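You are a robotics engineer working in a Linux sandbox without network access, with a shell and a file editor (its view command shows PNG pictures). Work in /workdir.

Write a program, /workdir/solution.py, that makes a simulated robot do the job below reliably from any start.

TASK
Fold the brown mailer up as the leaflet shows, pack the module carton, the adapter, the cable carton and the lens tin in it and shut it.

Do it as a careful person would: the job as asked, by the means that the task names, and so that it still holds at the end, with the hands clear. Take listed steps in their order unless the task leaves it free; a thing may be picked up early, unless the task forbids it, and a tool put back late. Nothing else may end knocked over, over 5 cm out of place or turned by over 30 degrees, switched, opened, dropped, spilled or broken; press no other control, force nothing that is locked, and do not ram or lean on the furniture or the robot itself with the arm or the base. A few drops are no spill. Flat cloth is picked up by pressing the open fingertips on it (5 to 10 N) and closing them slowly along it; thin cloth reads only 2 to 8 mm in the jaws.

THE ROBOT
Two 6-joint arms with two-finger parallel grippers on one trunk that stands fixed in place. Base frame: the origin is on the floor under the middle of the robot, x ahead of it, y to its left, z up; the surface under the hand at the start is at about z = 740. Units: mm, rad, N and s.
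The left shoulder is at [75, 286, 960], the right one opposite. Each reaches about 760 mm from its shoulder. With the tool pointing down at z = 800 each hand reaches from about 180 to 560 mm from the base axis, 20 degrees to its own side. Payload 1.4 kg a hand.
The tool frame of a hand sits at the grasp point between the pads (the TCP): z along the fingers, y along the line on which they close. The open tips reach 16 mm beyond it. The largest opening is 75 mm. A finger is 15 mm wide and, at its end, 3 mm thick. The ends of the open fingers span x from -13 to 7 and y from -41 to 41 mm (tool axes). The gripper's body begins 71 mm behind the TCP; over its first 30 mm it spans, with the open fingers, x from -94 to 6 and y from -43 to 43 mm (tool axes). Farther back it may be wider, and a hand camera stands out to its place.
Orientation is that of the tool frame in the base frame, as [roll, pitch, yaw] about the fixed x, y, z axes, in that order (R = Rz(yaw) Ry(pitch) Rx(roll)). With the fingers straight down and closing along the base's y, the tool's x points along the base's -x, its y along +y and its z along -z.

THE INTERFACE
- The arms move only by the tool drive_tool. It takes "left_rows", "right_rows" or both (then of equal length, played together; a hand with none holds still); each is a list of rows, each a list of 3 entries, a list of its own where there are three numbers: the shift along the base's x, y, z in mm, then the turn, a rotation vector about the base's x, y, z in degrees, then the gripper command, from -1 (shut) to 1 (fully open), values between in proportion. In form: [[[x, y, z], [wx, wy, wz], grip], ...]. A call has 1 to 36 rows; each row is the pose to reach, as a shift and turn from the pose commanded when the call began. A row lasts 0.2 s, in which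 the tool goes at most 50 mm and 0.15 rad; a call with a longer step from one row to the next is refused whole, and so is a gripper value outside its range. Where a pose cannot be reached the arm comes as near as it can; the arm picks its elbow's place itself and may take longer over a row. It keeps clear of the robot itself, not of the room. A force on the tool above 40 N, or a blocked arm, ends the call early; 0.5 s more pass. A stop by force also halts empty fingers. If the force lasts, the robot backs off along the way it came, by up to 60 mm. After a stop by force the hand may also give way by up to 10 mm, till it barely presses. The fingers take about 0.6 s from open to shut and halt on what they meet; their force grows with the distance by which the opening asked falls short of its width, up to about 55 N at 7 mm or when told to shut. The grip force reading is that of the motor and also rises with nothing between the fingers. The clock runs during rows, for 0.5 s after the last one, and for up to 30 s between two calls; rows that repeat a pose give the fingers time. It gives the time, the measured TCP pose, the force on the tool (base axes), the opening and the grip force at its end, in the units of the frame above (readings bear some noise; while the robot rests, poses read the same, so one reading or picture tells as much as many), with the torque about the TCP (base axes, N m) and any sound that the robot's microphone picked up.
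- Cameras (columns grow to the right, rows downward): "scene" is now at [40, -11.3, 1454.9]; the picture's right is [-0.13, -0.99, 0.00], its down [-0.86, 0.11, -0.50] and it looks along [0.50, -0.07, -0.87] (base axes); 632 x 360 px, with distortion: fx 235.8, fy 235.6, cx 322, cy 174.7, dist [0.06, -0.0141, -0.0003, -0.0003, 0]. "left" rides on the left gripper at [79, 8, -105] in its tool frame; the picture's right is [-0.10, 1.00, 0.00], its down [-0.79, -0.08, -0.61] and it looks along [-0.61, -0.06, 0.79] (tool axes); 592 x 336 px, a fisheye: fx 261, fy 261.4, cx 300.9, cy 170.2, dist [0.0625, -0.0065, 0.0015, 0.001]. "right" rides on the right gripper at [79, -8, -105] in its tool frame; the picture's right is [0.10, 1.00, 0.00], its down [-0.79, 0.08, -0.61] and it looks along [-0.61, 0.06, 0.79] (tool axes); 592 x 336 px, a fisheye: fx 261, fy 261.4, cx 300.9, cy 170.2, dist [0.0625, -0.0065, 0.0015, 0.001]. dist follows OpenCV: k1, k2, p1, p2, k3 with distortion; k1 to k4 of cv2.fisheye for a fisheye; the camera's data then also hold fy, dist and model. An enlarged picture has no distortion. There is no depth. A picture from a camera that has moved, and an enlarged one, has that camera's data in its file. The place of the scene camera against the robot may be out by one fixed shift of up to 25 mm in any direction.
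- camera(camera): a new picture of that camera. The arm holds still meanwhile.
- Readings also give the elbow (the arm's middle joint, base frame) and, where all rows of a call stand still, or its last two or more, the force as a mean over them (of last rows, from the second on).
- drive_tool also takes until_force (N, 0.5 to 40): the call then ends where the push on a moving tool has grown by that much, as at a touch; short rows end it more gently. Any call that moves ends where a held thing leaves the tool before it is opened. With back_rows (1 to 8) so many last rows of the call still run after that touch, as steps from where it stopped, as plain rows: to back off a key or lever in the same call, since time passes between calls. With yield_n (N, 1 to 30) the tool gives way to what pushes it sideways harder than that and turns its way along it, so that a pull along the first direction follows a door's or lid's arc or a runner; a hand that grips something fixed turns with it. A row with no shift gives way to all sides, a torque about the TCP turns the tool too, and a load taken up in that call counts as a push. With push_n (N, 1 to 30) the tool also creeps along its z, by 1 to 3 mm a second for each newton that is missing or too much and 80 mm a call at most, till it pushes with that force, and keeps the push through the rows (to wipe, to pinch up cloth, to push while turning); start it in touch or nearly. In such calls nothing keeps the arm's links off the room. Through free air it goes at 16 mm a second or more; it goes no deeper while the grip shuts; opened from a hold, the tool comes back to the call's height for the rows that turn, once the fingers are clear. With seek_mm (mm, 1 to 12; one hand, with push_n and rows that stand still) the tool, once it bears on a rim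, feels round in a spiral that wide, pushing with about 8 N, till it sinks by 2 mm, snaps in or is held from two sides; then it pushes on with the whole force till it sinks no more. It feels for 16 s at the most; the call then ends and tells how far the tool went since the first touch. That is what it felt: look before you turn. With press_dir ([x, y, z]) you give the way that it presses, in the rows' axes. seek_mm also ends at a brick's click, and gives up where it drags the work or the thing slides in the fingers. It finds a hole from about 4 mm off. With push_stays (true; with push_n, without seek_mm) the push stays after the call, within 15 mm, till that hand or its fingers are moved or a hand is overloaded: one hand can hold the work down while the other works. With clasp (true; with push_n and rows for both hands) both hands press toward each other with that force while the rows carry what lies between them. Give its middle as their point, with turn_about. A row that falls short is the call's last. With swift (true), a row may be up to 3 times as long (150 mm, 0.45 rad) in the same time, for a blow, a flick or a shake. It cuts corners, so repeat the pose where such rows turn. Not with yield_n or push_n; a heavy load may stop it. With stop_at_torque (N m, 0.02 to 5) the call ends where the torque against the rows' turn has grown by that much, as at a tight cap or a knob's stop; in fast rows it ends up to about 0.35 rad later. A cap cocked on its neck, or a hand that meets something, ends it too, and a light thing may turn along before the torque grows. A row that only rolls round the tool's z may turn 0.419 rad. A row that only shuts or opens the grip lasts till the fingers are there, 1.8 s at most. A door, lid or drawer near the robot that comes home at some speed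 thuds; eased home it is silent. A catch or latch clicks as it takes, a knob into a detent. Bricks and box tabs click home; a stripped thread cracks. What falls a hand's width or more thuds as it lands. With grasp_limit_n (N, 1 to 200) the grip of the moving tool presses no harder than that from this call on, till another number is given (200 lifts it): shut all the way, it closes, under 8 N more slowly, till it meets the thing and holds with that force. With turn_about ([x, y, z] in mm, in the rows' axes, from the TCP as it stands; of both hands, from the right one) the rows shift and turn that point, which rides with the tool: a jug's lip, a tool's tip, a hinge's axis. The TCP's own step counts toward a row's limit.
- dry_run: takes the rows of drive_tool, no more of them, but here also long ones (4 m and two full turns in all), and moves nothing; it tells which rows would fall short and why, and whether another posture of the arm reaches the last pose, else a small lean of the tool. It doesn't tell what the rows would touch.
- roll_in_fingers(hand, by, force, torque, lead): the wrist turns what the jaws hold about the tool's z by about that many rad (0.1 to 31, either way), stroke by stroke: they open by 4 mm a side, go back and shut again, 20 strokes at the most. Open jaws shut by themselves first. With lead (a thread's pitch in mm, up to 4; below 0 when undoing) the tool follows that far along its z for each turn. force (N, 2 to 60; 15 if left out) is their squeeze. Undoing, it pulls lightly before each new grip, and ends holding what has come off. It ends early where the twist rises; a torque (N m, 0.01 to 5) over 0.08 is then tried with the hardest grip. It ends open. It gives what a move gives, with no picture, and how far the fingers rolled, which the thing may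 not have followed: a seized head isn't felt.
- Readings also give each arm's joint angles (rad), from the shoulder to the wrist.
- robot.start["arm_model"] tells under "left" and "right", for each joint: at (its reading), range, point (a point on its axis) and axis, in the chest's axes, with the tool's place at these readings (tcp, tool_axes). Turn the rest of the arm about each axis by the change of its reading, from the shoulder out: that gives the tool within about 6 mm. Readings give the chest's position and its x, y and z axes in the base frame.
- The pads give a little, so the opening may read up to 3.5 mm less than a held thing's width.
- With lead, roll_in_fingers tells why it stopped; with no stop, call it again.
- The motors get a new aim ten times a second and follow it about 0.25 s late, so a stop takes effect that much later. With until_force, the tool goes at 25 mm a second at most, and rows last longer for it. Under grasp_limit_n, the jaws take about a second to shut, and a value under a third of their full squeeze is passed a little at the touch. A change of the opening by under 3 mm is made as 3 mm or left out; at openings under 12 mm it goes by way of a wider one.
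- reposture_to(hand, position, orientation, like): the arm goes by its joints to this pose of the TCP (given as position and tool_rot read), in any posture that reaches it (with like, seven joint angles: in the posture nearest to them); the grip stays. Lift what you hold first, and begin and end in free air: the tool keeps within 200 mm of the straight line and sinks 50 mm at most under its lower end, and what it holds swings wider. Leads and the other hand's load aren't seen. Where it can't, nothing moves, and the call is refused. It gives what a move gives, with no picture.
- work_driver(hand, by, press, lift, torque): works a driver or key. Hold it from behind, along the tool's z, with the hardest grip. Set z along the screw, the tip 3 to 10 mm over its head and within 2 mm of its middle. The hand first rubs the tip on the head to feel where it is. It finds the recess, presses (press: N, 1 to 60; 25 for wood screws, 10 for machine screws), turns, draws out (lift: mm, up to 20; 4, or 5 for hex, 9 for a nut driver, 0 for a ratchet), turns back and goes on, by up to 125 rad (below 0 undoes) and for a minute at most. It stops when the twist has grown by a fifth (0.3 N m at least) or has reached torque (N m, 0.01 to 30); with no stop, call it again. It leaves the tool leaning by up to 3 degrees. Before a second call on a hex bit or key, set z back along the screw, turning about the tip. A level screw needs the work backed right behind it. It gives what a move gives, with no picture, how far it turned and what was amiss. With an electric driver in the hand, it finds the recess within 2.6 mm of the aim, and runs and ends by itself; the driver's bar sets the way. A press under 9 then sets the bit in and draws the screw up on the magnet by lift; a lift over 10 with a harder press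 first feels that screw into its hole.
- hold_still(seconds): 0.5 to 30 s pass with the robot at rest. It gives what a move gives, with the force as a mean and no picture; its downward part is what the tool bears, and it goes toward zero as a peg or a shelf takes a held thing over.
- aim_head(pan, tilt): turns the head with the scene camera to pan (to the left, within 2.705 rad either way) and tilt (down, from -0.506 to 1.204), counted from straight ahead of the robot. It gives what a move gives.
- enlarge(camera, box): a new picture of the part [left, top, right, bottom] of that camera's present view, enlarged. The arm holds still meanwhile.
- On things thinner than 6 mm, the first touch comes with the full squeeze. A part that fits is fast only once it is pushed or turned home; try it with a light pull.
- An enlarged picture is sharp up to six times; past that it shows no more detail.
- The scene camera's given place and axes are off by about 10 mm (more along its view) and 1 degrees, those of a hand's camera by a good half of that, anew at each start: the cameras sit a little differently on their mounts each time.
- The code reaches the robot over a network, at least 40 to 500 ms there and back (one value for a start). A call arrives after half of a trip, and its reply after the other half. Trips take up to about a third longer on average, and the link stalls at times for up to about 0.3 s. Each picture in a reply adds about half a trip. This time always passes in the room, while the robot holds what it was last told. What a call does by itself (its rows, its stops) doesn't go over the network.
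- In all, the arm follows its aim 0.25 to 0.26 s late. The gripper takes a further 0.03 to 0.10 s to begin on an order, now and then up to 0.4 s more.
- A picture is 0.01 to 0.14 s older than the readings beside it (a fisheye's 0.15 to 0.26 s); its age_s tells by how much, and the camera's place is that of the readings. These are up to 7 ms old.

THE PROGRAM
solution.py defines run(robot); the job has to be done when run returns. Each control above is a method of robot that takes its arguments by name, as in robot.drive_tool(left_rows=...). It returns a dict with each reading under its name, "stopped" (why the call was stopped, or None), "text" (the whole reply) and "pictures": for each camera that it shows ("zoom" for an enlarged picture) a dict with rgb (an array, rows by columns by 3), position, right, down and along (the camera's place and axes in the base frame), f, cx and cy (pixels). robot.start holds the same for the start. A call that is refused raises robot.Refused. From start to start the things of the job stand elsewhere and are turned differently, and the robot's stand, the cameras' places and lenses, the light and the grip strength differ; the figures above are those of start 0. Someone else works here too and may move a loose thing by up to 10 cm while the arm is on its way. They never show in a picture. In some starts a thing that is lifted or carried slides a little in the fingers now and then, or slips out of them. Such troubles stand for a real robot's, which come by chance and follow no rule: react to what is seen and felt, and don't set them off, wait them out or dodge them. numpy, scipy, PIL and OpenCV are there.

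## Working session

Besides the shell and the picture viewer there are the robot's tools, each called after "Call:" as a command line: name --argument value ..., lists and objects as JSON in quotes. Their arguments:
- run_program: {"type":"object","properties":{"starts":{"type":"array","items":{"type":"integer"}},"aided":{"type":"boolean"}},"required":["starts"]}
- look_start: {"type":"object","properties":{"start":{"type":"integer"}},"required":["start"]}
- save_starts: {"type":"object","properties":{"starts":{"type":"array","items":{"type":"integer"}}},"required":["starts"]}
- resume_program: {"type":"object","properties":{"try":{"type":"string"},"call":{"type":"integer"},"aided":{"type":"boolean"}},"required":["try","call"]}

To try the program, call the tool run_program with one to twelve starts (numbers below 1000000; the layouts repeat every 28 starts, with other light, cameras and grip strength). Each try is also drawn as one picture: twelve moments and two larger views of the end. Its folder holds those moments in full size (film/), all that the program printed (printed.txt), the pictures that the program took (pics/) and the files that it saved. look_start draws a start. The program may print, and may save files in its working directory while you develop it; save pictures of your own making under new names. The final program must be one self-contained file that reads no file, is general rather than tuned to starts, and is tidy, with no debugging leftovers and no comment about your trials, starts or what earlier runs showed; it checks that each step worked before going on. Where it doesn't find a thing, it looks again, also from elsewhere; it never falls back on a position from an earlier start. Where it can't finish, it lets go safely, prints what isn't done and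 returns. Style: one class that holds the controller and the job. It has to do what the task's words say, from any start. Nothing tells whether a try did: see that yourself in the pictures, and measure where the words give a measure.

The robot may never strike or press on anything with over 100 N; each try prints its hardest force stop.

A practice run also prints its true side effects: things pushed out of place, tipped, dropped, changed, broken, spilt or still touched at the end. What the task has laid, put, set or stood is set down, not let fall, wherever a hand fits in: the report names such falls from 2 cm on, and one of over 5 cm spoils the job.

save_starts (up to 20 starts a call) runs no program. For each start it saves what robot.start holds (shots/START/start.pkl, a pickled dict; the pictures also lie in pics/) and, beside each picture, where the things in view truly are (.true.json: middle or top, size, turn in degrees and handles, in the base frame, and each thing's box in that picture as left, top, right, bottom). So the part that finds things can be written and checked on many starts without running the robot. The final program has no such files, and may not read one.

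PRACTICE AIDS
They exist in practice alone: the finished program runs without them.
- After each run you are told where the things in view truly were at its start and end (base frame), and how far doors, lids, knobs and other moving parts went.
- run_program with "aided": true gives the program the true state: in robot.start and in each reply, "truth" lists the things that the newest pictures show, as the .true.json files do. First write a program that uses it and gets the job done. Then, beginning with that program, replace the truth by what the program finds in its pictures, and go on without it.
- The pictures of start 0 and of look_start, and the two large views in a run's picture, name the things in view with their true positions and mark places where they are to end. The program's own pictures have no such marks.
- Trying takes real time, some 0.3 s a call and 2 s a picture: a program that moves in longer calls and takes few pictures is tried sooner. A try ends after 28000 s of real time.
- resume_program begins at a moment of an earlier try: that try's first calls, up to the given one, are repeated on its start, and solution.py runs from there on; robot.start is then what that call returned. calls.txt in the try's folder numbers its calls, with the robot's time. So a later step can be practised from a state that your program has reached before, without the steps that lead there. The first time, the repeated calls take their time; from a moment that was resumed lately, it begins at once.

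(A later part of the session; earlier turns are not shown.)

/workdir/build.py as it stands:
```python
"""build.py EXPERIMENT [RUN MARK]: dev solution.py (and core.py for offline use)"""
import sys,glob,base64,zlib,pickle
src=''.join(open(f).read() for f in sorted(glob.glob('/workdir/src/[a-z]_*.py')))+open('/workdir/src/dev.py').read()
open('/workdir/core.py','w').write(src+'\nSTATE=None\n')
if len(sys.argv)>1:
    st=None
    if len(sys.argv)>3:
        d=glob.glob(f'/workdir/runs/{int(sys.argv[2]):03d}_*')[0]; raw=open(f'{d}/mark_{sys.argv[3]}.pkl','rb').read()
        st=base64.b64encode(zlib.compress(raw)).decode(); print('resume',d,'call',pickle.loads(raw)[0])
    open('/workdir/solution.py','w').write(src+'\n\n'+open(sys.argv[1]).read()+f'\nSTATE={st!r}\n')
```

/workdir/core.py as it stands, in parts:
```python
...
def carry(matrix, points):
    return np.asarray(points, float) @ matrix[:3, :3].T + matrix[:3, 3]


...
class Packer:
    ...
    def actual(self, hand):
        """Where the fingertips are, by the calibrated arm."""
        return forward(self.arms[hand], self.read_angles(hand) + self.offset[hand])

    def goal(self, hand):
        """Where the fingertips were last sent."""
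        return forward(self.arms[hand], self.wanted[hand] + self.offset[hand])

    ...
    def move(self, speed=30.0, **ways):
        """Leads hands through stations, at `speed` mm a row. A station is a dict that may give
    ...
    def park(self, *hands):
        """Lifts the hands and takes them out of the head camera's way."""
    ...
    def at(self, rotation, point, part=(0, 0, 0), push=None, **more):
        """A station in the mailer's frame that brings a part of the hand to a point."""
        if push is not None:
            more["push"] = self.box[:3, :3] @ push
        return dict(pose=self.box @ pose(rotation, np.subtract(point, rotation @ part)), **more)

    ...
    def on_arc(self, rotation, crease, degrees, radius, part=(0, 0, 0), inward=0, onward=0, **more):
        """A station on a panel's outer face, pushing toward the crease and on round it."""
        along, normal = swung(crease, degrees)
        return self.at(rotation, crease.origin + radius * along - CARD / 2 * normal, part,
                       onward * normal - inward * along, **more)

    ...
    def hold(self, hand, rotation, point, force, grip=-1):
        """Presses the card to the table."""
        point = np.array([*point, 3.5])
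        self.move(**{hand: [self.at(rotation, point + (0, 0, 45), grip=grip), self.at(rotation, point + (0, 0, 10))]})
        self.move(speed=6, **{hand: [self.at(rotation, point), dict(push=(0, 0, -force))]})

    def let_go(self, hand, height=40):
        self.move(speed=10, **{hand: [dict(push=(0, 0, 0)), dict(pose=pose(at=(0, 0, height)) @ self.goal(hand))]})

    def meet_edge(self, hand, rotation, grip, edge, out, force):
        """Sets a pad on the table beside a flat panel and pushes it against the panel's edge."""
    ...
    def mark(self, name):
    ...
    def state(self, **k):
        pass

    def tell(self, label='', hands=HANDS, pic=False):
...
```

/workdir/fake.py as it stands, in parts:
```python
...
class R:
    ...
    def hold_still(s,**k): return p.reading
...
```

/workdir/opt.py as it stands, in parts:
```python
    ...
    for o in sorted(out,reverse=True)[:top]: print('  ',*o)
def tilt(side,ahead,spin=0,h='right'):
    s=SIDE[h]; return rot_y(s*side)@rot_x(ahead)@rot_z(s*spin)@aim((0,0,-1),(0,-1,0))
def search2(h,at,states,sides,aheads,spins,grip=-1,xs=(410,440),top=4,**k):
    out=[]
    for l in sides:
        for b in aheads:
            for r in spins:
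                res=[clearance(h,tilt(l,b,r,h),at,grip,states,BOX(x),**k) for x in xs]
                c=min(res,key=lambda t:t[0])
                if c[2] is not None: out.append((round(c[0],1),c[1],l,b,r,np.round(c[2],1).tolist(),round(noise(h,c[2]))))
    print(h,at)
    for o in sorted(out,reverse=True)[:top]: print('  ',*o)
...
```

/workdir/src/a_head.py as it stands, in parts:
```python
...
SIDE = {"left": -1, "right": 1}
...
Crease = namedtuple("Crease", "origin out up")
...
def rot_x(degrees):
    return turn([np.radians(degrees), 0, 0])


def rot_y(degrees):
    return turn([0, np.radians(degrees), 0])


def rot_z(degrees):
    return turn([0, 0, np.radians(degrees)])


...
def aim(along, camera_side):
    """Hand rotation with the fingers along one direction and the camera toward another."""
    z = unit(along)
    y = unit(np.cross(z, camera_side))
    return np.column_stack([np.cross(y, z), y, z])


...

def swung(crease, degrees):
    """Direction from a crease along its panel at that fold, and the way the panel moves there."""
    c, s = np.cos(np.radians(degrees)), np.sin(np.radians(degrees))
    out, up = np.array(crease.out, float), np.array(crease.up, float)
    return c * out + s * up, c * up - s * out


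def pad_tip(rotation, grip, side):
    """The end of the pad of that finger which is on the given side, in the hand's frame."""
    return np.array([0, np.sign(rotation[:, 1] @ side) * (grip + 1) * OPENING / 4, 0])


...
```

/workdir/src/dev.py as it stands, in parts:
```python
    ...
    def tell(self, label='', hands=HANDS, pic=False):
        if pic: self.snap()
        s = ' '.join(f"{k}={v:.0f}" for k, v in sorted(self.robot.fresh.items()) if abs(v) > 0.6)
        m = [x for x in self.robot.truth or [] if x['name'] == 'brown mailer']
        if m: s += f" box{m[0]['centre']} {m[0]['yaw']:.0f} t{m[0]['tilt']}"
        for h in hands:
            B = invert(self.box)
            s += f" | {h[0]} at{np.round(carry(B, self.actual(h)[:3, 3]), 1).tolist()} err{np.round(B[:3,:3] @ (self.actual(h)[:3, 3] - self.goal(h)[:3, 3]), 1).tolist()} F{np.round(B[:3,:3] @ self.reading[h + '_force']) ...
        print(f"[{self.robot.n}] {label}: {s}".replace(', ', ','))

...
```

```bash
cd /workdir && python3 - <<'E'
s=open('src/a_head.py').read()
s=s.replace('''def swung(crease''','''def tilt(hand, inward, ahead, spin=0):
    """Hand rotation in the mailer's frame: from plumb with the camera toward the robot, the camera
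    is spun to the hand's own side, and the fingers are pointed ahead and toward the middle."""
    s = SIDE[hand]
    return rot_y(s * inward) @ rot_x(ahead) @ rot_z(s * spin) @ aim((0, 0, -1), (0, -1, 0))


def swung(crease''')
open('src/a_head.py','w').write(s)
s=open('opt.py').read()
s=s.replace("def tilt(side,ahead,spin=0,h='right'):\n    s=SIDE[h]; return rot_y(s*side)@rot_x(ahead)@rot_z(s*spin)@aim((0,0,-1),(0,-1,0))\n","").replace("tilt(l,b,r,h)","tilt(h,l,b,r)")
open('opt.py','w').write(s)
E
cat > x.py <<'E'
def steady(p,h):
    R=tilt(h,20,27); s=SIDE[h]
    p.move(**{h:[p.at(R,(s*70,-30,120),grip=-1),p.at(R,(s*22,-5,70))]}); p.hold(h,R,(s*22,-5),14)
def ears(p,h):
    s=SIDE[h]; n=h[0]
    ear=Crease(np.array([s*95,56.5,24]),(s,0,0),(0,-1,0))
    p.move(**{h:[p.at(tilt(h,48,5),(s*190,70,70),grip=-1),p.at(tilt(h,48,0),(s*170,80,30))]})
    for e,r,o,a,b,c in [(-18,41,5,48,0,0),(20,41,5,48,0,0),(55,41,4,46,12,0),(90,40,3,45,28,0),(120,39,4,35,40,20),(146,38,5,25,45,20)]:
        along,normal=swung(ear,e); p.state(**{n+'be':max(e,-9)})
        p.move(speed=9,**{h:[p.at(tilt(h,a,b,c),ear.origin+r*along-(o+1.5)*normal)]}); p.tell(f'be {e}',[h])
    p.robot.hold_still(seconds=3); p.state(**{n+'be':80})
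    p.move(speed=15,**{h:[p.at(tilt(h,30,40,10),(s*75,8,35)),p.at(tilt(h,30,30,10),(s*85,-5,75))]}); p.tell('be',[])
    R=tilt(h,32,0,90); part=pad_tip(R,0.45,(0,1,0))
    ear=Crease(np.array([s*95,-56.5,24]),(s,0,0),(0,1,0))
    p.move(**{h:[p.at(R,(s*140,-78,80),part,grip=0.45),p.at(R,(s*135,-78,24),part)]})
    for e,r,o in [(0,40,3),(40,40,4),(70,40,5),(95,40,6),(120,38,4),(140,36,1)]:
        along,normal=swung(ear,e); p.state(**{n+'fe':e})
        p.move(speed=9,**{h:[p.at(R,ear.origin+r*along-(o+1.5)*normal,part)]}); p.tell(f'fe {e}',[h])
    p.state(**{n+'fe':175}); p.move(speed=9,**{h:[p.at(tilt(h,25,0,90),(s*62,-54,24),grip=-0.8,rows=4),dict(rows=3)]}); p.tell(f'squeeze {p.reading[h+"_finger_gap"]} {p.reading[h+"_gripper_force"]}',[h])
    p.state(**{n+'fe':90}); p.move(speed=12,**{h:[p.at(tilt(h,25,0,90),(s*62,-45,26),grip=0.3,rows=3),p.at(tilt(h,25,0,90),(s*75,-40,85))]}); p.tell('fe',[])
def aside(p,h):
    s=SIDE[h]; p.let_go(h,75); p.move(**{h:[p.at(tilt(h,30,15),(s*190,-20,110))]})
def roll(p,h):
    s=SIDE[h]; n=h[0]; out=np.array([s,0,0]); V=-28
    O=Crease(np.array([s*98.2,V,0]),out,(0,0,1))
    def on(o,t,r): return O.origin+58*swung(O,o)[0]+r*swung(O,t)[0]
    R=tilt(h,20,0); p.move(**{h:[p.at(R,(s*215,V,60),grip=0)]})
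    part=p.meet_edge(h,R,0,(s*220.8,V),out,4.5); p.tell('edge',[h])
    for o,t,r,a,b,N,f in [(3,6,64.6,20,0,4.5,1),(9,16,64.6,22,0,4.5,2),(14,32,64.6,26,0,3.5,2),(15,50,62,34,8,1.5,1.5),(15,55,42,35,20,0,1.5)]:
        along,normal=swung(O,t); p.state(**{n+'O':o,n+'T':t-o})
        p.move(speed=5,**{h:[p.at(tilt(h,a,b),on(o,t,r)-1.5*normal,part,f*normal-N*along)]}); p.tell(f'lift {t}',[h])
    p.move(speed=8,**{h:[p.at(tilt(h,35,20),on(15,55,41),grip=-1,rows=4),dict(rows=2)]}); p.tell(f'pinch {p.reading[h+"_finger_gap"]}',[h])
    for o,t in [(35,65),(55,75),(75,83),(90,90)]:
        p.state(**{n+'O':o,n+'T':t-o}); p.move(speed=7,**{h:[p.at(tilt(h,90-t,20),on(o,t,41),push=2*swung(O,o)[1])]}); p.tell(f'carry {o}',[h])
    p.mark('carry'+n)
    p.state(**{n+'O':52,n+'T':15}); p.move(speed=12,**{h:[p.at(tilt(h,10,20),(s*125,V,102),push=(0,0,0),grip=0.7,rows=3),p.at(tilt(h,15,20),(s*160,V,135))]}); p.tell('loose',[])
    R=tilt(h,15,20); part=pad_tip(R,0.7,-out); T=Crease(np.array([s*96,V,58]),(0,0,1),-out)
    p.move(speed=20,**{h:[p.at(R,(s*190,V,125),part),p.at(R,(s*180,V,85),part)]})
    p.state(**{n+'O':90,n+'T':0}); p.move(speed=10,**{h:[p.at(R,(s*135,V,97),part),p.at(R,(s*100,V,102),part,(-s*1.5,0,0))]}); p.tell('up',[h])
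    for t,r,a,f in [(35,44,15,2),(65,44,12,2),(90,42,10,2),(115,42,6,2.5),(138,44,2,2.5)]:
        p.state(**{n+'T':min(t,90),n+'I':max(t-90,0)}); p.move(speed=6,**{h:[p.on_arc(tilt(h,a,20),T,t,r,part,onward=f)]}); p.tell(f'over {t}',[h])
    p.state(**{n+'I':60}); p.move(speed=6,**{h:[p.at(tilt(h,0,20),(s*96,V,16),push=(0,0,-1))]}); p.tell('in',[h]); p.mark('in'+n)
    p.state(**{n+'I':90}); p.move(speed=6,**{h:[p.at(tilt(h,0,20),(s*94.7,V,14),push=(0,0,0),grip=-0.6,rows=6),dict(rows=2)]}); p.tell(f'near {p.reading[h+"_finger_gap"]} {p.reading[h+"_gripper_force"]}',[h])
    p.move(**{h:[dict(grip=-0.9,rows=2),dict(rows=3)]}); p.tell(f'squeezed {p.reading[h+"_finger_gap"]} {p.reading[h+"_gripper_force"]}',[h])
    p.move(speed=12,**{h:[dict(grip=0,rows=3),p.at(tilt(h,0,20),(s*94.7,V-15,80))]}); p.tell('rolled',[]); p.mark('rolled'+n)
def experiment(p):
    p.state(F=85,B=88,lfe=-9,rfe=-9,lbe=-9,rbe=-9)
    steady(p,'left'); p.tell('hold',['left']); ears(p,'right'); p.mark('earsr')
    roll(p,'right')
    aside(p,'left'); p.park(); p.tell('end',[],pic=True); p.mark('end')
E
python3 build.py x.py 24 walls && python3 fake.py v | cut -c1-170 | sed 's/l:floor=[-0-9.]*(z-*0) //'
```

```text
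resume /workdir/runs/024_start4 call 88
0 l16 [0.6 0.5 1.9 0.2 1.6 0.7]  l: r: hands 360 cmd 360 body 110
1 l3 [ 0.6  0.7  2.  -0.   1.6  0.7]  l: r: hands 376 cmd 377 body 100
2 l7 [ 0.6  0.7  2.  -0.   1.6  0.7]  table=1.4  r: hands 379 cmd 399 body 91
3 r14 [-0.   1.1  1.1  1.   0.7 -0.1]  table=1.4  r: hands 204 cmd 230 body 71
4 r5 [0.  1.1 1.2 0.8 0.7 0. ]  table=1.4  r: hands 167 cmd 193 body 74
5 r4 [ 0.   1.   1.4  0.7  0.7 -0. ]  table=1.4  r:rbe=-1.4(z-1)  hands 161 cmd 193 body 81
6 r3 [0.1 0.8 1.9 0.2 0.8 0.3]  table=1.4  r:rbe=-1.5(z-1)  hands 143 cmd 175 body 91
7 r3 [ 0.2  0.6  2.3 -0.5  1.   0.5]  table=1.4  r:rbe=-1.1(z0)  hands 118 cmd 151 body 91
8 r5 [ 0.4  0.6  2.4 -0.6  1.4  0.3]  table=1.4  r:rbe=0.8(z-0)  hands 84 cmd 133 body 91
9 r2 [ 0.5  0.6  2.3 -0.6  1.7  0.2]  table=1.4  r:rbe=1.4(z0)  hands 57 cmd 105 body 91
10 r6 [ 0.4  0.3  2.3 -0.1  1.3  0.4]  table=1.4  r: hands 95 cmd 138 body 91
11 r16 [ 0.3  0.3  2.4  0.3  1.  -1.2]  table=1.4  r: hands 108 cmd 146 body 91
12 r2 [ 0.3  0.4  2.3  0.3  1.  -1.3]  table=1.4  r:rfe=-1.5(z-12)  hands 107 cmd 143 body 91
13 r3 [ 0.3  0.4  2.2  0.4  1.  -1.3]  table=1.4  r:rfe=-1.5(z-5)  hands 102 cmd 138 body 91
14 r3 [ 0.3  0.5  2.1  0.4  1.  -1.2]  table=1.4  r:rfe=-1.5(z-9)  hands 88 cmd 125 body 91
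15 r2 [ 0.4  0.5  2.1  0.4  1.1 -1.2]  table=1.4  r:rfe=-1.3(z-14)  hands 73 cmd 110 body 91
16 r3 [ 0.4  0.5  2.1  0.3  1.1 -1.1]  table=1.4  r:rfe=-0.7(z-14)  hands 56 cmd 92 body 91
17 r2 [ 0.5  0.5  2.1  0.3  1.1 -1.1]  table=1.4  r:rfe=-1.0(z-14)  hands 45 cmd 79 body 91
18 r7 [ 0.5  0.5  2.   0.4  1.2 -1. ]  table=1.4  r:F=-1.5(z-5) rfe=-1.5(z-18)  hands 25 cmd 63 body 91
19 r9 [ 0.5  0.4  1.9  0.7  1.2 -1.1]  table=1.4  r: hands 63 cmd 84 body 91
20 r15 [ 0.   0.6  1.8  0.8  1.2 -0. ]  table=1.4  r: hands 202 cmd 248 body 91
21 r2 [ 0.   0.7  1.8  0.7  1.2 -0. ]  table=1.4  r: hands 205 cmd 242 body 91
22 r12 [0.1 0.7 1.8 0.6 1.2 0. ]  table=1.4  r:table=-0.5  hands 194 cmd 214 body 91
23 r3 [0.1 0.7 1.8 0.6 1.2 0. ]  table=1.4  r: hands 194 cmd 211 body 91
24 r4 [ 0.1  0.6  1.8  0.7  1.2 -0. ]  table=1.4  r: hands 192 cmd 210 body 91
25 r6 [ 0.   0.6  1.8  0.7  1.1 -0. ]  table=1.4  r: hands 181 cmd 210 body 91
26 r6 [0.  0.5 2.  0.5 1.  0. ]  table=1.4  r:rI=0.0(z0)  hands 168 cmd 207 body 91
27 r5 [0.1 0.4 2.3 0.1 1.  0.2]  table=1.4  r:rI=0.0(z0)  hands 153 cmd 191 body 91
28 r6 [0.  0.4 2.3 0.1 1.  0.2]  table=1.4  r:rI=-1.5(z-14)  hands 185 cmd 218 body 91
29 r4 [0.1 0.3 2.2 0.2 1.2 0.2]  table=1.4  r:rI=-1.5(z0)  hands 167 cmd 206 body 91
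30 r5 [0.3 0.3 2.1 0.4 1.4 0.3]  table=1.4  r:rI=-1.5(z0)  hands 146 cmd 172 body 91
31 r4 [0.4 0.3 2.  0.5 1.6 0.4]  table=1.4  r:rI=-1.5(z0)  hands 120 cmd 137 body 91
32 r4 [0.5 0.4 1.9 0.6 1.7 0.5]  table=1.4  r:rI=-1.5(z0)  hands 94 cmd 107 body 91
33 r8 [0.2 0.2 2.  0.6 1.4 0.3]  table=1.4  r: hands 143 cmd 182 body 91
34 r7 [0.1 0.3 2.2 0.4 1.4 0.1]  table=1.4  r: hands 184 cmd 229 body 91
35 r9 [0.3 0.3 2.1 0.4 1.4 0.3]  table=1.4  r:rI=-1.5(z-4)  hands 105 cmd 146 body 91
36 r6 [0.4 0.3 2.1 0.4 1.5 0.4]  table=1.4  r:rI=-1.5(z0)  hands 77 cmd 117 body 91
37 r4 [0.5 0.4 2.  0.4 1.5 0.5]  table=1.4  r:rI=-1.5(z-1)  hands 61 cmd 103 body 91
38 r4 [0.5 0.4 2.  0.3 1.6 0.5]  table=1.4  r:rI=-1.5(z0)  hands 56 cmd 102 body 91
39 r4 [0.5 0.5 2.  0.3 1.7 0.5]  table=1.4  r:rI=-1.5(z0)  hands 52 cmd 107 body 91
40 r3 [0.5 0.5 2.  0.3 1.7 0.5]  table=1.4  r:rI=-1.5(z-4)  hands 54 cmd 112 body 91
41 r3 [0.5 0.6 2.  0.3 1.7 0.5]  table=1.4  r:rI=0.4(z0)  hands 49 cmd 98 body 91
42 r8 [0.6 0.6 2.  0.3 1.7 0.5]  table=1.4  r: hands 59 cmd 106 body 91
43 r5 [0.6 0.6 2.  0.3 1.7 0.5]  table=1.4  r:rfe=0.1(z0) rO=-1.5(z-32) rT=-1.4(z-37) rI=-1.5(z-15)  hands 59 cmd 106 body 91
44 r9 [0.6 0.4 2.  0.5 1.8 0.5]  table=1.4  r: hands 77 cmd 108 body 91
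45 l11 [0.6 0.5 1.9 0.2 1.6 0.7]  l: r: hands 58 cmd 61 body 103
46 l6 [0.1 0.3 2.  0.5 1.1 0.2]  l: r: hands 244 cmd 244 body 103
47 l9 [-0.4 -0.1  1.9  1.4  1.6 -0.4] r9 [-0.4 -0.1  1.9  1.3  1.6 -0.5]  l: r: hands 527 cmd 528 body 110
ok 48
```

Call:
resume_program --try "runs/024_start4" --call 88 --aided true

```text
start 4: the program ran to its end; ended at 282 s after 50 calls; force stops 0; side effects: none; picture: runs/025_start4/film.png
truly, at the start (base frame, mm): brown mailer middle [469.0, -13.0, 741.0], turned -95.0 degrees; module carton middle [560.0, 412.0, 752.0], turned -91.0 degrees; brown mailer inside top [473.0, -14.0, 743.0], turned -95.0 degrees; adapter middle [460.0, 298.0, 749.0], turned -128.0 degrees; cable carton middle [516.0, -383.0, 748.0], turned 75.0 degrees; lens tin middle [606.0, -279.0, 750.0], turned -121.0 degrees; brown mailer left front ear middle [395.0, 113.0, 741.0], turned to -0.0 degrees (shut 90.0, open 0.0); brown mailer left inner wall middle [486.0, 177.0, 741.0], turned to 0.0 degrees (shut 90.0, open 0.0); brown mailer left wall top middle [483.0, 146.0, 741.0], turned to 0.0 degrees (shut 90.0, open 0.0); brown mailer left outer wall middle [480.0, 114.0, 741.0], turned to -0.0 degrees (shut 90.0, open 0.0); brown mailer front wall middle [384.0, -6.0, 741.0], turned to 0.0 degrees (shut 90.0, open 0.0); brown mailer left back ear middle [563.0, 98.0, 741.0], turned to 0.0 degrees (shut 90.0, open 0.0); brown mailer back wall middle [554.0, -21.0, 741.0], turned to -0.0 degrees (shut 90.0, open 0.0); brown mailer right front ear middle [374.0, -125.0, 741.0], turned to -0.0 degrees (shut 90.0, open 0.0); brown mailer left lid wing middle [648.0, 79.0, 741.0], turned to 0.0 degrees (shut 90.0, open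 0.0); brown mailer right inner wall middle [451.0, -204.0, 741.0], turned to 0.0 degrees (shut 90.0, open 0.0)
truly, at the end (base frame, mm): brown mailer middle [422.0, -14.0, 741.0], turned -86.0 degrees; module carton middle [560.0, 412.0, 752.0], turned -91.0 degrees; brown mailer inside top [426.0, -14.0, 743.0], turned -86.0 degrees; adapter middle [460.0, 298.0, 749.0], turned -128.0 degrees; cable carton middle [516.0, -383.0, 748.0], turned 75.0 degrees; lens tin middle [606.0, -279.0, 750.0], turned -121.0 degrees; power lead middle [455.0, 507.0, 742.0]; brown mailer right front ear middle [368.0, -138.0, 769.0], turned to 0.3 degrees (shut 90.0, open 0.0); brown mailer right inner wall middle [434.0, -205.0, 742.0], turned to -0.7 degrees (shut 90.0, open 0.0); brown mailer left inner wall middle [410.0, 177.0, 742.0], turned to 0.1 degrees (shut 90.0, open 0.0); brown mailer right wall top middle [432.0, -174.0, 742.0], turned to -0.9 degrees (shut 90.0, open 0.0); power lead middle [455.0, 602.0, 742.0]; brown mailer left front ear middle [348.0, 101.0, 768.0], turned to -9.0 degrees (shut 90.0, open 0.0); brown mailer left wall top middle [412.0, 146.0, 742.0], turned to 0.4 degrees (shut 90.0, open 0.0); brown mailer right outer wall middle [430.0, -141.0, 742.0], turned to 0.9 degrees (shut 90.0, open 0.0); brown mailer right lid wing middle [501.0, -117.0, 854.0], turned to 0.1 degrees (shut 90.0, open 0.0)
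truly, parts that move: brown mailer left front ear turns from 90 (shut) to 0 (open) degrees: -0 at the start, -22 to -0 on the way, -9 at the end; brown mailer left inner wall turns from 90 (shut) to 0 (open) degrees: 0 at the start, 0 to 0.1 on the way, 0.1 at the end; brown mailer left wall top turns from 90 (shut) to 0 (open) degrees: 0 at the start, -0.1 to 0.5 on the way, 0.4 at the end; brown mailer left outer wall turns from 90 (shut) to 0 (open) degrees: -0 at the start, -0 to 2.4 on the way, 0.1 at the end; brown mailer front wall turns from 90 (shut) to 0 (open) degrees: 0 at the start, 0 to 144.3 on the way, 78.2 at the end; brown mailer left back ear turns from 90 (shut) to 0 (open) degrees: 0 at the start, -22.8 to 0.2 on the way, -8.8 at the end; brown mailer back wall turns from 90 (shut) to 0 (open) degrees: -0 at the start, -0 to 146.1 on the way, 79.3 at the end; brown mailer right front ear turns from 90 (shut) to 0 (open) degrees: -0 at the start, -22 to 16.7 on the way, 0.3 at the end
e=3 box[422.0,-14.0,741.0] -86 t0 | r at[158.4,-28.5,63.6] err[-5.5,-0.5,4.1] F[1,6,-2]
[118] pinch 0.0: B=79 F=85 lbe=-9 lfe=-9 rI=-1 rO=1 rT=-1 rfe=3 box[422.0,-14.0,741.0] -86 t0 | r at[171.9,-29.0,51.4] err[-5.8,-1.0,2.8] F[0,0,1]
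[119] carry 35: B=79 F=85 lbe=-9 lfe=-9 rI=-1 rO=1 rT=-1 rfe=3 box[422.0,-14.0,741.0] -86 t0 | r at[155.4,-24.6,78.6] err[-7.6,3.4,8.2] F[0,1,-1]
[120] carry 55: B=79 F=85 lbe=-9 lfe=-9 rI=-1 rO=1 rT=-1 rfe=3 box[422.0,-14.0,741.0] -86 t0 | r at[131.8,-23.5,94.0] err[-10.2,4.5,6.9] F[1,-1,-2]
[121] carry 75: B=79 F=85 L=6 lbe=-9 lfe=-9 rO=1 rfe=3 box[422.0,-14.0,741.0] -86 t0 | r at[106.2,-23.5,101.7] err[-12.0,4.5,5.0] F[1,0,-1]
[122] carry 90: B=79 F=85 L=6 lbe=-9 lfe=-9 rO=1 rfe=3 box[422.0,-14.0,741.0] -86 t0 | r at[86.4,-26.1,101.2] err[-11.8,1.9,2.2] F[3,-2,0]
MARK carryr call 122 clock 250.7
[123] loose: B=79 F=85 L=6 lbe=-9 lfe=-9 rfe=3 box[422.0,-14.0,741.0] -86 t0
[125] up: B=79 F=85 lbe=-9 lfe=-9 rO=1 rT=-1 rfe=3 box[422.0,-14.0,741.0] -86 t0 | r at[125.3,-27.1,93.9] err[-5.9,0.9,0.3] F[1,-1,0]
[126] over 35: B=79 F=85 lbe=-9 lfe=-9 rO=1 rT=-1 rfe=3 box[422.0,-14.0,741.0] -86 t0 | r at[95.6,-28.2,86.2] err[-7.6,-0.2,-0.3] F[3,-3,0]
[127] over 65: B=79 F=85 lbe=-9 lfe=-9 rO=1 rT=-1 rbe=-10 rfe=3 box[422.0,-14.0,741.0] -86 t0 | r at[85.9,-29.0,67.7] err[-2.5,-1.0,-3.5] F[4,-4,1]
[128] over 90: B=79 F=85 lbe=-9 lfe=-9 rO=1 rT=-1 rbe=-10 rfe=3 box[422.0,-14.0,741.0] -86 t0 | r at[88.6,-30.1,51.0] err[2.8,-2.1,-2.9] F[1,-1,0]
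[129] over 115: B=79 F=82 lbe=-9 lfe=-9 rI=-1 rO=1 rT=-1 rbe=-10 box[422.0,-14.0,741.0] -86 t0 | r at[98.9,-32.6,32.3] err[9.5,-4.6,-5.9] F[1,-2,0]
[130] over 138: B=79 F=80 lbe=-9 lfe=-9 rI=-1 rO=1 rT=-1 rbe=-10 rfe=-1 box[422.0,-14.0,741.0] -86 t0 | r at[111.9,-33.0,19.5] err[14.2,-5.0,-5.8] F[-1,4,0]
[131] in: B=79 F=78 lbe=-9 lfe=-9 rI=-1 rO=1 rT=-1 rbe=-10 box[422.0,-14.0,741.0] -86 t0 | r at[98.9,-30.3,13.5] err[2.9,-2.3,-2.5] F[1,-1,1]
MARK inr call 131 clock 266.8
[132] near 15.1 0.0: B=79 F=78 lbe=-9 lfe=-9 rI=-1 rO=1 rT=-1 rbe=-10 box[422.0,-14.0,741.0] -86 t0 | r at[94.2,-26.9,14.2] err[-0.5,1.1,0.2] F[2,0,0]
[133] squeezed 4.2 0.0: B=79 F=78 lbe=-9 lfe=-9 rI=-1 rO=1 rT=-1 rbe=-10 box[422.0,-14.0,741.0] -86 t0 | r at[92.7,-24.4,15.4] err[-2.0,3.6,1.4] F[0,1,1]
[134] rolled: B=79 F=78 L=6 lbe=-9 lfe=-9 rO=1 rT=-1 box[422.0,-14.0,741.0] -86 t0
MARK rolledr call 134 clock 273.8
[138] end: lfe=-9 rI=-1 rO=1 rT=-1 box[422.0,-14.0,741.0] -86 t0
MARK end call 138 clock 281.3
real time 72 cpu 1
```

```bash
cd /workdir && cut -c1-170 runs/025_start4/printed.txt | sed 's/box\[/b[/; s/\.0,/,/g' | head -32
```

```text
[91] hold: B=86 F=84 L=6 lbe=-9 lfe=-9 rfe=-9 b[418,-15,741.0] -89 t0 | l at[-25.7,-7.9,2.1] err[-3.7,-2.9,-1.4] F[-2,0,18]
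[93] be -18: B=81 F=84 lbe=-9 lfe=-9 rbe=-23 b[418,-15,741.0] -89 t0 | r at[138.3,75.7,20.7] err[6.3,0.3,-3.3] F[2,7,-2]
[94] be 20: B=79 F=84 lfe=-9 rbe=-10 rfe=-9 b[418,-15,741.0] -89 t0 | r at[139.9,49.4,20.1] err[4.1,0.8,-3.9] F[0,3,-1]
[95] be 55: B=79 F=84 lfe=-9 rbe=-10 rfe=-9 b[418,-15,741.0] -89 t0 | r at[122.7,25.6,24.0] err[-0.3,-0.5,0.0] F[1,4,-3]
[96] be 90: B=79 F=84 lfe=-9 rbe=-10 rfe=-9 b[418,-15,741.0] -89 t0 | r at[99.2,16.1,23.6] err[-0.3,-0.4,-0.4] F[0,4,-3]
[97] be 120: B=79 F=84 lfe=-9 rbe=-10 rfe=-9 b[418,-15,741.0] -89 t0 | r at[80.6,19.5,25.3] err[0.3,-0.4,1.3] F[0,2,-1]
[98] be 146: B=79 F=84 lbe=-9 lfe=-9 rbe=-10 rfe=-9 b[418,-15,741.0] -89 t0 | r at[66.7,30.3,24.1] err[-0.5,0.4,0.2] F[4,-5,2]
[100] be: B=79 F=84 lbe=-9 lfe=-9 rbe=-10 rfe=-9 b[418,-15,741.0] -89 t0
[102] fe 0: B=79 F=86 lbe=-9 lfe=-9 rfe=-2 b[418,-15,741.0] -89 t0 | r at[135.1,-91.9,23.6] err[0.1,-3.3,-0.4] F[1,-3,1]
[103] fe 40: B=79 F=98 lbe=-9 lfe=-9 rfe=15 b[418,-15,741.0] -89 t0 | r at[132.2,-71.9,23.2] err[3,-9.4,-0.8] F[1,-5,1]
[104] fe 70: B=79 F=98 lbe=-9 lfe=-9 rfe=16 b[418,-15,741.0] -89 t0 | r at[130.3,-74.2,25.1] err[15.5,-25.5,1.1] F[8,-9,8]
[105] fe 95: B=79 F=98 lbe=-9 lfe=-9 rfe=16 b[418,-15,741.0] -89 t0 | r at[129,-73.6,27.3] err[30,-30.1,3.3] F[12,-9,13]
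[106] fe 120: B=79 F=98 lbe=-9 lfe=-9 rT=1 rfe=16 b[418,-15,741.0] -89 t0 | r at[128,-74,27.4] err[47.3,-25.6,3.4] F[15,-8,18]
[107] fe 140: B=79 F=98 lbe=-9 lfe=-9 rT=1 rfe=17 b[418,-15,742.0] -89 t0 | r at[119.6,-79.6,22.4] err[50.6,-20.7,-1.6] F[12,-3,10]
[108] squeeze 7.8 0.0: B=79 F=98 L=6 lbe=-9 lfe=-9 rT=1 rfe=3 b[418,-15,741.0] -89 t0 | r at[67.7,-64,20.2] err[5.7,-10,-3.8] F[3,-3,1]
[109] fe: B=79 F=86 L=6 lbe=-9 lfe=-9 rfe=3 b[422,-14,741.0] -86 t0
MARK earsr call 109 clock 225.8
[112] edge: B=79 F=86 lbe=-9 lfe=-9 rT=1 rfe=3 b[422,-14,741.0] -86 t0 | r at[201.3,-28.2,4.5] err[-1.6,-0.2,-1.0] F[5,5,4]
[113] lift 6: B=79 F=86 lbe=-9 lfe=-9 rI=3 rO=3 rT=3 rfe=3 b[422,-14,741.0] -86 t0 | r at[200.6,-27.7,15.5] err[-2.1,0.3,0.8] F[4,-1,-1]
[114] lift 16: B=79 F=85 lbe=-9 lfe=-9 rI=13 rO=3 rT=14 rfe=3 b[422,-14,741.0] -86 t0 | r at[195.3,-28.2,36.3] err[-5.1,-0.1,3.7] F[4,0,-1]
[115] lift 32: B=79 F=85 lbe=-9 lfe=-9 rI=-1 rO=1 rT=-1 rfe=3 b[422,-14,741.0] -86 t0 | r at[176.5,-28.5,62.2] err[-16.5,-0.4,6.9] F[0,2,-2]
[116] lift 50: B=79 F=85 lbe=-9 lfe=-9 rI=-1 rO=1 rT=-1 rfe=3 b[422,-14,741.0] -86 t0 | r at[171.8,-30.3,76.3] err[-7.6,-2.3,4.1] F[0,3,-1]
[117] lift 55: B=79 F=85 lbe=-9 lfe=-9 rI=-1 rO=1 rT=-1 rfe=3 b[422,-14,741.0] -86 t0 | r at[158.4,-28.5,63.6] err[-5.5,-0.5,4.1] F[1,6,-2]
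[118] pinch 0.0: B=79 F=85 lbe=-9 lfe=-9 rI=-1 rO=1 rT=-1 rfe=3 b[422,-14,741.0] -86 t0 | r at[171.9,-29,51.4] err[-5.8,-1,2.8] F[0,0,1]
[119] carry 35: B=79 F=85 lbe=-9 lfe=-9 rI=-1 rO=1 rT=-1 rfe=3 b[422,-14,741.0] -86 t0 | r at[155.4,-24.6,78.6] err[-7.6,3.4,8.2] F[0,1,-1]
[120] carry 55: B=79 F=85 lbe=-9 lfe=-9 rI=-1 rO=1 rT=-1 rfe=3 b[422,-14,741.0] -86 t0 | r at[131.8,-23.5,94.0] err[-10.2,4.5,6.9] F[1,-1,-2]
[121] carry 75: B=79 F=85 L=6 lbe=-9 lfe=-9 rO=1 rfe=3 b[422,-14,741.0] -86 t0 | r at[106.2,-23.5,101.7] err[-12,4.5,5.0] F[1,0,-1]
[122] carry 90: B=79 F=85 L=6 lbe=-9 lfe=-9 rO=1 rfe=3 b[422,-14,741.0] -86 t0 | r at[86.4,-26.1,101.2] err[-11.8,1.9,2.2] F[3,-2,0]
MARK carryr call 122 clock 250.7
[123] loose: B=79 F=85 L=6 lbe=-9 lfe=-9 rfe=3 b[422,-14,741.0] -86 t0
[125] up: B=79 F=85 lbe=-9 lfe=-9 rO=1 rT=-1 rfe=3 b[422,-14,741.0] -86 t0 | r at[125.3,-27.1,93.9] err[-5.9,0.9,0.3] F[1,-1,0]
[126] over 35: B=79 F=85 lbe=-9 lfe=-9 rO=1 rT=-1 rfe=3 b[422,-14,741.0] -86 t0 | r at[95.6,-28.2,86.2] err[-7.6,-0.2,-0.3] F[3,-3,0]
```

```bash
cd /workdir && python3 - <<'E'
s=open('x.py').read()
a=s.index('def ears'); b=s.index('def aside')
s=s[:a]+'''def ears(p,h):
    s=SIDE[h]; n=h[0]
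    ear=Crease(np.array([s*95,56.5,11]),(s,0,0),(0,-1,0))
    p.move(**{h:[p.at(tilt(h,48,5),(s*190,80,70),grip=-1),p.at(tilt(h,48,0),(s*175,92,25)),p.at(tilt(h,48,0),(s*136,90,12))]})
    for e,r,o,a,b,c in [(-10,41,5,48,0,0),(20,41,5,48,0,0),(55,40,4,46,12,0),(90,39,3,45,28,0),(120,39,4,35,38,20),(146,39,5,25,42,20)]:
        along,normal=swung(ear,e); p.state(**{n+'be':max(e,-9)})
        p.move(speed=9,**{h:[p.at(tilt(h,a,b,c),ear.origin+r*along-(o+1.5)*normal,push=0.8*normal)]}); p.tell(f'be {e}',[h])
    p.robot.hold_still(seconds=3); p.state(**{n+'be':80})
    p.move(speed=15,**{h:[p.at(tilt(h,30,35,10),(s*72,2,25),push=(0,0,0)),p.at(tilt(h,30,30,10),(s*85,-10,75))]}); p.tell('be',[])
    ear=Crease(np.array([s*95,-56.5,11]),(s,0,0),(0,1,0))
    p.move(**{h:[p.at(tilt(h,40,20,90),(s*140,-88,80)),p.at(tilt(h,44,20,90),(s*136,-86,12))]})
    for e,r,o,b in [(-10,41,3,20),(20,41,3,20),(55,40,4,15),(90,39,4,8),(120,39,4,2),(146,39,4,0)]:
        along,normal=swung(ear,e); p.state(**{n+'fe':max(e,-9)})
        p.move(speed=9,**{h:[p.at(tilt(h,45,b,90),ear.origin+r*along-(o+1.5)*normal,push=0.8*normal)]}); p.tell(f'fe {e}',[h])
    p.robot.hold_still(seconds=3)
    p.state(**{n+'fe':85}); p.move(speed=12,**{h:[p.at(tilt(h,35,5,90),(s*70,-14,35),push=(0,0,0)),p.at(tilt(h,35,10,90),(s*85,-14,85))]}); p.tell('fe',[])
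'''+s[b:]
s=s.replace("for o,t,r,a,b,N,f in [(3,6,64.6,20,0,4.5,1),(9,16,64.6,22,0,4.5,2),(14,32,64.6,26,0,3.5,2),(15,50,62,34,8,1.5,1.5),(15,55,42,35,20,0,1.5)]","for o,t,r,a,b,N,f in [(1,6,64.6,20,0,3,0.3),(2,16,64.6,20,0,2.5,0.5),(3,32,64,20,0,2,0.5),(3,52,63,20,8,1.5,0.5),(3,72,60,18,16,0.5,0.5),(3,75,42,15,20,0,0.5)]")
s=s.replace("out,4.5)","out,3)").replace("p.at(tilt(h,35,20),on(15,55,41)","p.at(tilt(h,15,20),on(3,75,41)").replace("[(35,65),(55,75),(75,83),(90,90)]","[(15,77),(35,80),(55,84),(75,87),(90,90)]")
s=s.replace("[(35,44,15,2),(65,44,12,2),(90,42,10,2),(115,42,6,2.5),(138,44,2,2.5)]","[(35,44,15,1),(65,44,12,1),(90,42,10,1),(115,42,6,1),(138,44,2,1)]").replace("V=-28","V=-24")
s=s.replace("p.mark('earsr')","p.tell('ears',[],pic=True); p.mark('earsr')")
open('x.py','w').write(s)
s=open('src/dev.py').read()
s=s.replace('''s = ' '.join(f"{k}={v:.0f}" for k, v in sorted(self.robot.fresh.items()) if abs(v) > 0.6)''','''shown = self.__dict__.setdefault('shown', {})
        s = ' '.join(f"{k}={v:.0f}" for k, v in sorted(self.robot.fresh.items()) if abs(v - shown.get(k, 0)) > 1.4 or (not hands and abs(v) > 1.4))
        shown.update({k: v for k, v in self.robot.fresh.items() if f'{k}=' in s})''')
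s=s.replace('''if m: s += f" box{m[0]['centre']} {m[0]['yaw']:.0f} t{m[0]['tilt']}"''','''b = f" box{[int(c) for c in m[0]['centre']]} {m[0]['yaw']:.0f} t{m[0]['tilt']}" if m else ''
        if b != shown.get('box'): s += b; shown['box'] = b''')
s=s.replace("np.round(carry(B, self.actual(h)[:3, 3]), 1).tolist()","np.round(carry(B, self.actual(h)[:3, 3])).astype(int).tolist()").replace("np.round(B[:3,:3] @ (self.actual(h)[:3, 3] - self.goal(h)[:3, 3]), 1).tolist()","np.round(B[:3,:3] @ (self.actual(h)[:3, 3] - self.goal(h)[:3, 3])).astype(int).tolist()")
open('src/dev.py','w').write(s)
E
python3 build.py x.py 24 walls && python3 fake.py v | cut -c1-170 | sed 's/l:floor=[-0-9.]*(z-*0) table=1.4//' | sed -n '5,21p'
```

```text
resume /workdir/runs/024_start4 call 88
4 r3 [ 0.   1.1  1.2  0.8  0.7 -0. ]    r:rbe=-1.5(z-8)  hands 166 cmd 194 body 73
5 r3 [ 0.   1.   1.4  0.7  0.7 -0. ]    r:rbe=-1.5(z0)  hands 160 cmd 192 body 79
6 r3 [0.1 0.8 1.9 0.1 0.8 0.3]    r:rbe=-1.5(z-0)  hands 142 cmd 173 body 91
7 r3 [ 0.2  0.7  2.3 -0.5  1.   0.5]    r:rbe=-1.1(z-0)  hands 117 cmd 150 body 91
8 r5 [ 0.4  0.6  2.4 -0.6  1.4  0.3]    r:rbe=0.4(z-0)  hands 86 cmd 131 body 91
9 r2 [ 0.5  0.6  2.3 -0.5  1.6  0.2]    r:rbe=0.9(z0)  hands 59 cmd 104 body 91
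10 r7 [ 0.4  0.3  2.3 -0.1  1.3  0.4]    r: hands 94 cmd 138 body 91
11 r16 [ 0.3  0.3  2.8 -0.6  1.  -1. ]    r: hands 136 cmd 173 body 75
12 r3 [ 0.3  0.4  2.7 -0.5  1.  -1. ]    r:rfe=-0.5(z0)  hands 132 cmd 169 body 91
13 r3 [ 0.2  0.4  2.6 -0.5  1.  -1. ]    r:rfe=-1.5(z-4)  hands 126 cmd 168 body 91
14 r3 [ 0.2  0.5  2.4 -0.3  0.9 -1.1]    r:rfe=-1.4(z0)  hands 112 cmd 152 body 91
15 r3 [ 0.3  0.6  2.2 -0.   0.9 -1.1]    r:rfe=-0.5(z0)  hands 94 cmd 132 body 91
16 r3 [ 0.3  0.6  2.1  0.1  0.8 -1.2]    r:rfe=-0.6(z0)  hands 77 cmd 114 body 91
17 r3 [ 0.4  0.6  2.1  0.2  0.8 -1.1]    r:rfe=0.2(z0)  hands 64 cmd 100 body 91
18 r8 [ 0.4  0.3  2.1  0.3  1.1 -1.1]    r: hands 87 cmd 109 body 91
19 r15 [ 0.   0.6  1.8  0.8  1.2 -0. ]    r: hands 202 cmd 248 body 91
20 r2 [ 0.   0.7  1.8  0.7  1.2 -0. ]    r: hands 205 cmd 242 body 91
```

Call:
resume_program --try "runs/024_start4" --call 88 --aided true

```text
start 4: the program ran to its end; ended at 286 s after 53 calls; force stops 0; side effects: none; picture: runs/026_start4/film.png
truly, at the start (base frame, mm): brown mailer middle [469.0, -13.0, 741.0], turned -95.0 degrees; module carton middle [560.0, 412.0, 752.0], turned -91.0 degrees; brown mailer inside top [473.0, -14.0, 743.0], turned -95.0 degrees; adapter middle [460.0, 298.0, 749.0], turned -128.0 degrees; cable carton middle [516.0, -383.0, 748.0], turned 75.0 degrees; lens tin middle [606.0, -279.0, 750.0], turned -121.0 degrees; brown mailer left front ear middle [395.0, 113.0, 741.0], turned to -0.0 degrees (shut 90.0, open 0.0); brown mailer left inner wall middle [486.0, 177.0, 741.0], turned to 0.0 degrees (shut 90.0, open 0.0); brown mailer left wall top middle [483.0, 146.0, 741.0], turned to 0.0 degrees (shut 90.0, open 0.0);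 brown mailer left outer wall middle [480.0, 114.0, 741.0], turned to -0.0 degrees (shut 90.0, open 0.0); brown mailer front wall middle [384.0, -6.0, 741.0], turned to 0.0 degrees (shut 90.0, open 0.0); brown mailer left back ear middle [563.0, 98.0, 741.0], turned to 0.0 degrees (shut 90.0, open 0.0); brown mailer back wall middle [554.0, -21.0, 741.0], turned to -0.0 degrees (shut 90.0, open 0.0); brown mailer right front ear middle [374.0, -125.0, 741.0], turned to -0.0 degrees (shut 90.0, open 0.0); brown mailer left lid wing middle [648.0, 79.0, 741.0], turned to 0.0 degrees (shut 90.0, open 0.0); brown mailer right inner wall middle [451.0, -204.0, 741.0], turned to 0.0 degrees (shut 90.0, open 0.0)
truly, at the end (base frame, mm): brown mailer middle [418.0, -16.0, 741.0], turned -89.0 degrees; module carton middle [560.0, 412.0, 752.0], turned -91.0 degrees; brown mailer inside top [422.0, -15.0, 743.0], turned -89.0 degrees; adapter middle [460.0, 298.0, 749.0], turned -128.0 degrees; cable carton middle [516.0, -383.0, 748.0], turned 75.0 degrees; lens tin middle [606.0, -279.0, 750.0], turned -121.0 degrees; power lead middle [455.0, 507.0, 742.0]; brown mailer right inner wall middle [422.0, -207.0, 742.0], turned to 0.7 degrees (shut 90.0, open 0.0); brown mailer left inner wall middle [414.0, 176.0, 742.0], turned to 0.1 degrees (shut 90.0, open 0.0); brown mailer right wall top middle [421.0, -175.0, 742.0], turned to 0.5 degrees (shut 90.0, open 0.0); brown mailer right front ear middle [382.0, -113.0, 774.0], turned to 84.9 degrees (shut 90.0, open 0.0); power lead middle [455.0, 602.0, 742.0]; brown mailer left front ear middle [350.0, 103.0, 768.0], turned to -9.0 degrees (shut 90.0, open 0.0); brown mailer left wall top middle [415.0, 144.0, 742.0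], turned to 0.4 degrees (shut 90.0, open 0.0); brown mailer right outer wall middle [421.0, -143.0, 742.0], turned to 0.0 degrees (shut 90.0, open 0.0); brown mailer right lid wing middle [490.0, -122.0, 854.0], turned to 0.1 degrees (shut 90.0, open 0.0)
truly, parts that move: brown mailer left front ear turns from 90 (shut) to 0 (open) degrees: -0 at the start, -9.1 to -0 on the way, -9 at the end; brown mailer left inner wall turns from 90 (shut) to 0 (open) degrees: 0 at the start, 0 to 0.1 on the way, 0.1 at the end; brown mailer left wall top turns from 90 (shut) to 0 (open) degrees: 0 at the start, 0 to 0.5 on the way, 0.4 at the end; brown mailer left outer wall turns from 90 (shut) to 0 (open) degrees: -0 at the start, -0 to 0.1 on the way, 0.1 at the end; brown mailer front wall turns from 90 (shut) to 0 (open) degrees: 0 at the start, 0 to 84.9 on the way, 77.9 at the end; brown mailer left back ear turns from 90 (shut) to 0 (open) degrees: 0 at the start, -8.9 to 0 on the way, -8.8 at the end; brown mailer back wall turns from 90 (shut) to 0 (open) degrees: -0 at the start, -0 to 86.3 on the way, 80 at the end; brown mailer right front ear turns from 90 (shut) to 0 (open) degrees: -0 at the start, -9.1 to 148.2 on the way, 84.9 at the end
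 at[135,68,10] err[0,-2,-1] F[2,8,-2]
[94] be 20: rbe=25 | r at[135,51,11] err[-1,3,0] F[0,6,-1]
[95] be 55: rbe=58 | r at[121,30,12] err[-2,3,1] F[2,6,-4]
[96] be 90: rbe=88 | r at[99,19,12] err[-1,2,1] F[1,1,-1]
[97] be 120: B=84 rbe=110 | r at[82,22,13] err[2,2,2] F[2,-1,1]
[98] be 146: B=80 rbe=138 | r at[67,32,13] err[0,2,2] F[3,-2,1]
[100] be: B=80 F=84 lbe=-9 lfe=-9 rbe=78 rfe=-9
[102] fe -10:  | r at[134,-62,13] err[0,6,2] F[-1,-3,1]
[103] fe 20: rfe=12 | r at[134,-49,10] err[-1,-2,-1] F[1,-4,0]
[104] fe 55: rfe=42 | r at[125,-34,8] err[3,-7,-3] F[0,-3,2]
[105] fe 90: rfe=87 | r at[101,-19,10] err[1,-2,-1] F[1,-5,2]
[106] fe 120: rfe=120 | r at[80,-19,12] err[0,1,1] F[2,-5,2]
[107] fe 146: F=82 rfe=148 | r at[64,-31,11] err[-1,-1,0] F[1,0,1]
[109] fe: B=80 F=78 lbe=-9 lfe=-9 rbe=78 rfe=85
[110] ears: B=80 F=78 lbe=-9 lfe=-9 rbe=78 rfe=85
MARK earsr call 110 clock 228.0
[113] edge:  | r at[203,-26,5] err[0,-2,-1] F[5,3,4]
[114] lift 6: rO=2 | r at[203,-26,12] err[0,-2,0] F[3,2,-1]
[115] lift 16: rI=3 rO=6 rT=4 | r at[202,-26,25] err[1,-2,0] F[3,2,-1]
[116] lift 32: rI=1 rO=0 rT=0 | r at[189,-24,43] err[-4,0,1] F[1,0,-1]
[117] lift 52:  | r at[173,-26,59] err[-5,-2,0] F[0,4,-1]
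[118] lift 72:  | r at[156,-26,65] err[-2,-2,-1] F[-1,3,-1]
[119] lift 75:  | r at[148,-26,47] err[-2,-2,-1] F[0,4,-1]
[120] pinch 0.0:  | r at[164,-26,41] err[-3,-2,-2] F[0,0,0]
[121] carry 15:  | r at[158,-17,63] err[-6,7,8] F[0,2,-2]
[122] carry 35:  | r at[144,-19,81] err[-9,5,7] F[2,-2,-2]
[123] carry 55:  | r at[124,-20,94] err[-12,4,5] F[2,-4,0]
[124] carry 75:  | r at[103,-21,100] err[-12,3,3] F[0,3,0]
[125] carry 90:  | r at[86,-22,100] err[-12,2,1] F[4,-6,-1]
MARK carryr call 125 clock 255.4
[126] loose: B=80 F=78 L=6 lbe=-9 lfe=-9 rbe=78 rfe=85
[128] up:  | r at[124,-23,95] err[-7,1,2] F[-1,2,0]
[129] over 35:  | r at[99,-22,87] err[-4,2,0] F[4,-5,0]
[130] over 65:  | r at[87,-25,68] err[-2,-1,-3] F[4,-6,1]
[131] over 90:  | r at[86,-23,51] err[0,1,-3] F[3,-4,1]
[132] over 115:  | r at[91,-23,34] err[2,1,-4] F[2,-2,1]
[133] over 138:  | r at[102,-26,22] err[5,-2,-3] F[1,-1,2]
[134] in:  | r at[96,-28,13] err[0,-4,-3] F[2,-5,1]
MARK inr call 134 clock 271.1
[135] near 15.3 0.1:  | r at[94,-23,13] err[-1,1,-1] F[0,0,0]
[136] squeezed 3.2 1.6: rfe=90 | r at[95,-21,14] err[0,3,0] F[1,0,1]
[137] rolled: B=80 F=78 lbe=-9 lfe=-9 rbe=78 rfe=85
MARK rolledr call 137 clock 278.5
[141] end: lfe=-9 rfe=85 box[418,-16,741] -89 t0
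MARK end call 141 clock 285.9
real time 76 cpu 1
```

```bash
cd /workdir && cut -c1-170 runs/026_start4/printed.txt | head -20
```

```text
[91] hold: B=86 F=84 L=6 lbe=-9 lfe=-9 rfe=-9 box[418,-15,741] -89 t0 | l at[-26,-8,2] err[-3,-3,-2] F[-2,0,18]
[93] be -10: rbe=4 | r at[135,68,10] err[0,-2,-1] F[2,8,-2]
[94] be 20: rbe=25 | r at[135,51,11] err[-1,3,0] F[0,6,-1]
[95] be 55: rbe=58 | r at[121,30,12] err[-2,3,1] F[2,6,-4]
[96] be 90: rbe=88 | r at[99,19,12] err[-1,2,1] F[1,1,-1]
[97] be 120: B=84 rbe=110 | r at[82,22,13] err[2,2,2] F[2,-1,1]
[98] be 146: B=80 rbe=138 | r at[67,32,13] err[0,2,2] F[3,-2,1]
[100] be: B=80 F=84 lbe=-9 lfe=-9 rbe=78 rfe=-9
[102] fe -10:  | r at[134,-62,13] err[0,6,2] F[-1,-3,1]
[103] fe 20: rfe=12 | r at[134,-49,10] err[-1,-2,-1] F[1,-4,0]
[104] fe 55: rfe=42 | r at[125,-34,8] err[3,-7,-3] F[0,-3,2]
[105] fe 90: rfe=87 | r at[101,-19,10] err[1,-2,-1] F[1,-5,2]
[106] fe 120: rfe=120 | r at[80,-19,12] err[0,1,1] F[2,-5,2]
[107] fe 146: F=82 rfe=148 | r at[64,-31,11] err[-1,-1,0] F[1,0,1]
[109] fe: B=80 F=78 lbe=-9 lfe=-9 rbe=78 rfe=85
[110] ears: B=80 F=78 lbe=-9 lfe=-9 rbe=78 rfe=85
MARK earsr call 110 clock 228.0
[113] edge:  | r at[203,-26,5] err[0,-2,-1] F[5,3,4]
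[114] lift 6: rO=2 | r at[203,-26,12] err[0,-2,0] F[3,2,-1]
[115] lift 16: rI=3 rO=6 rT=4 | r at[202,-26,25] err[1,-2,0] F[3,2,-1]
```

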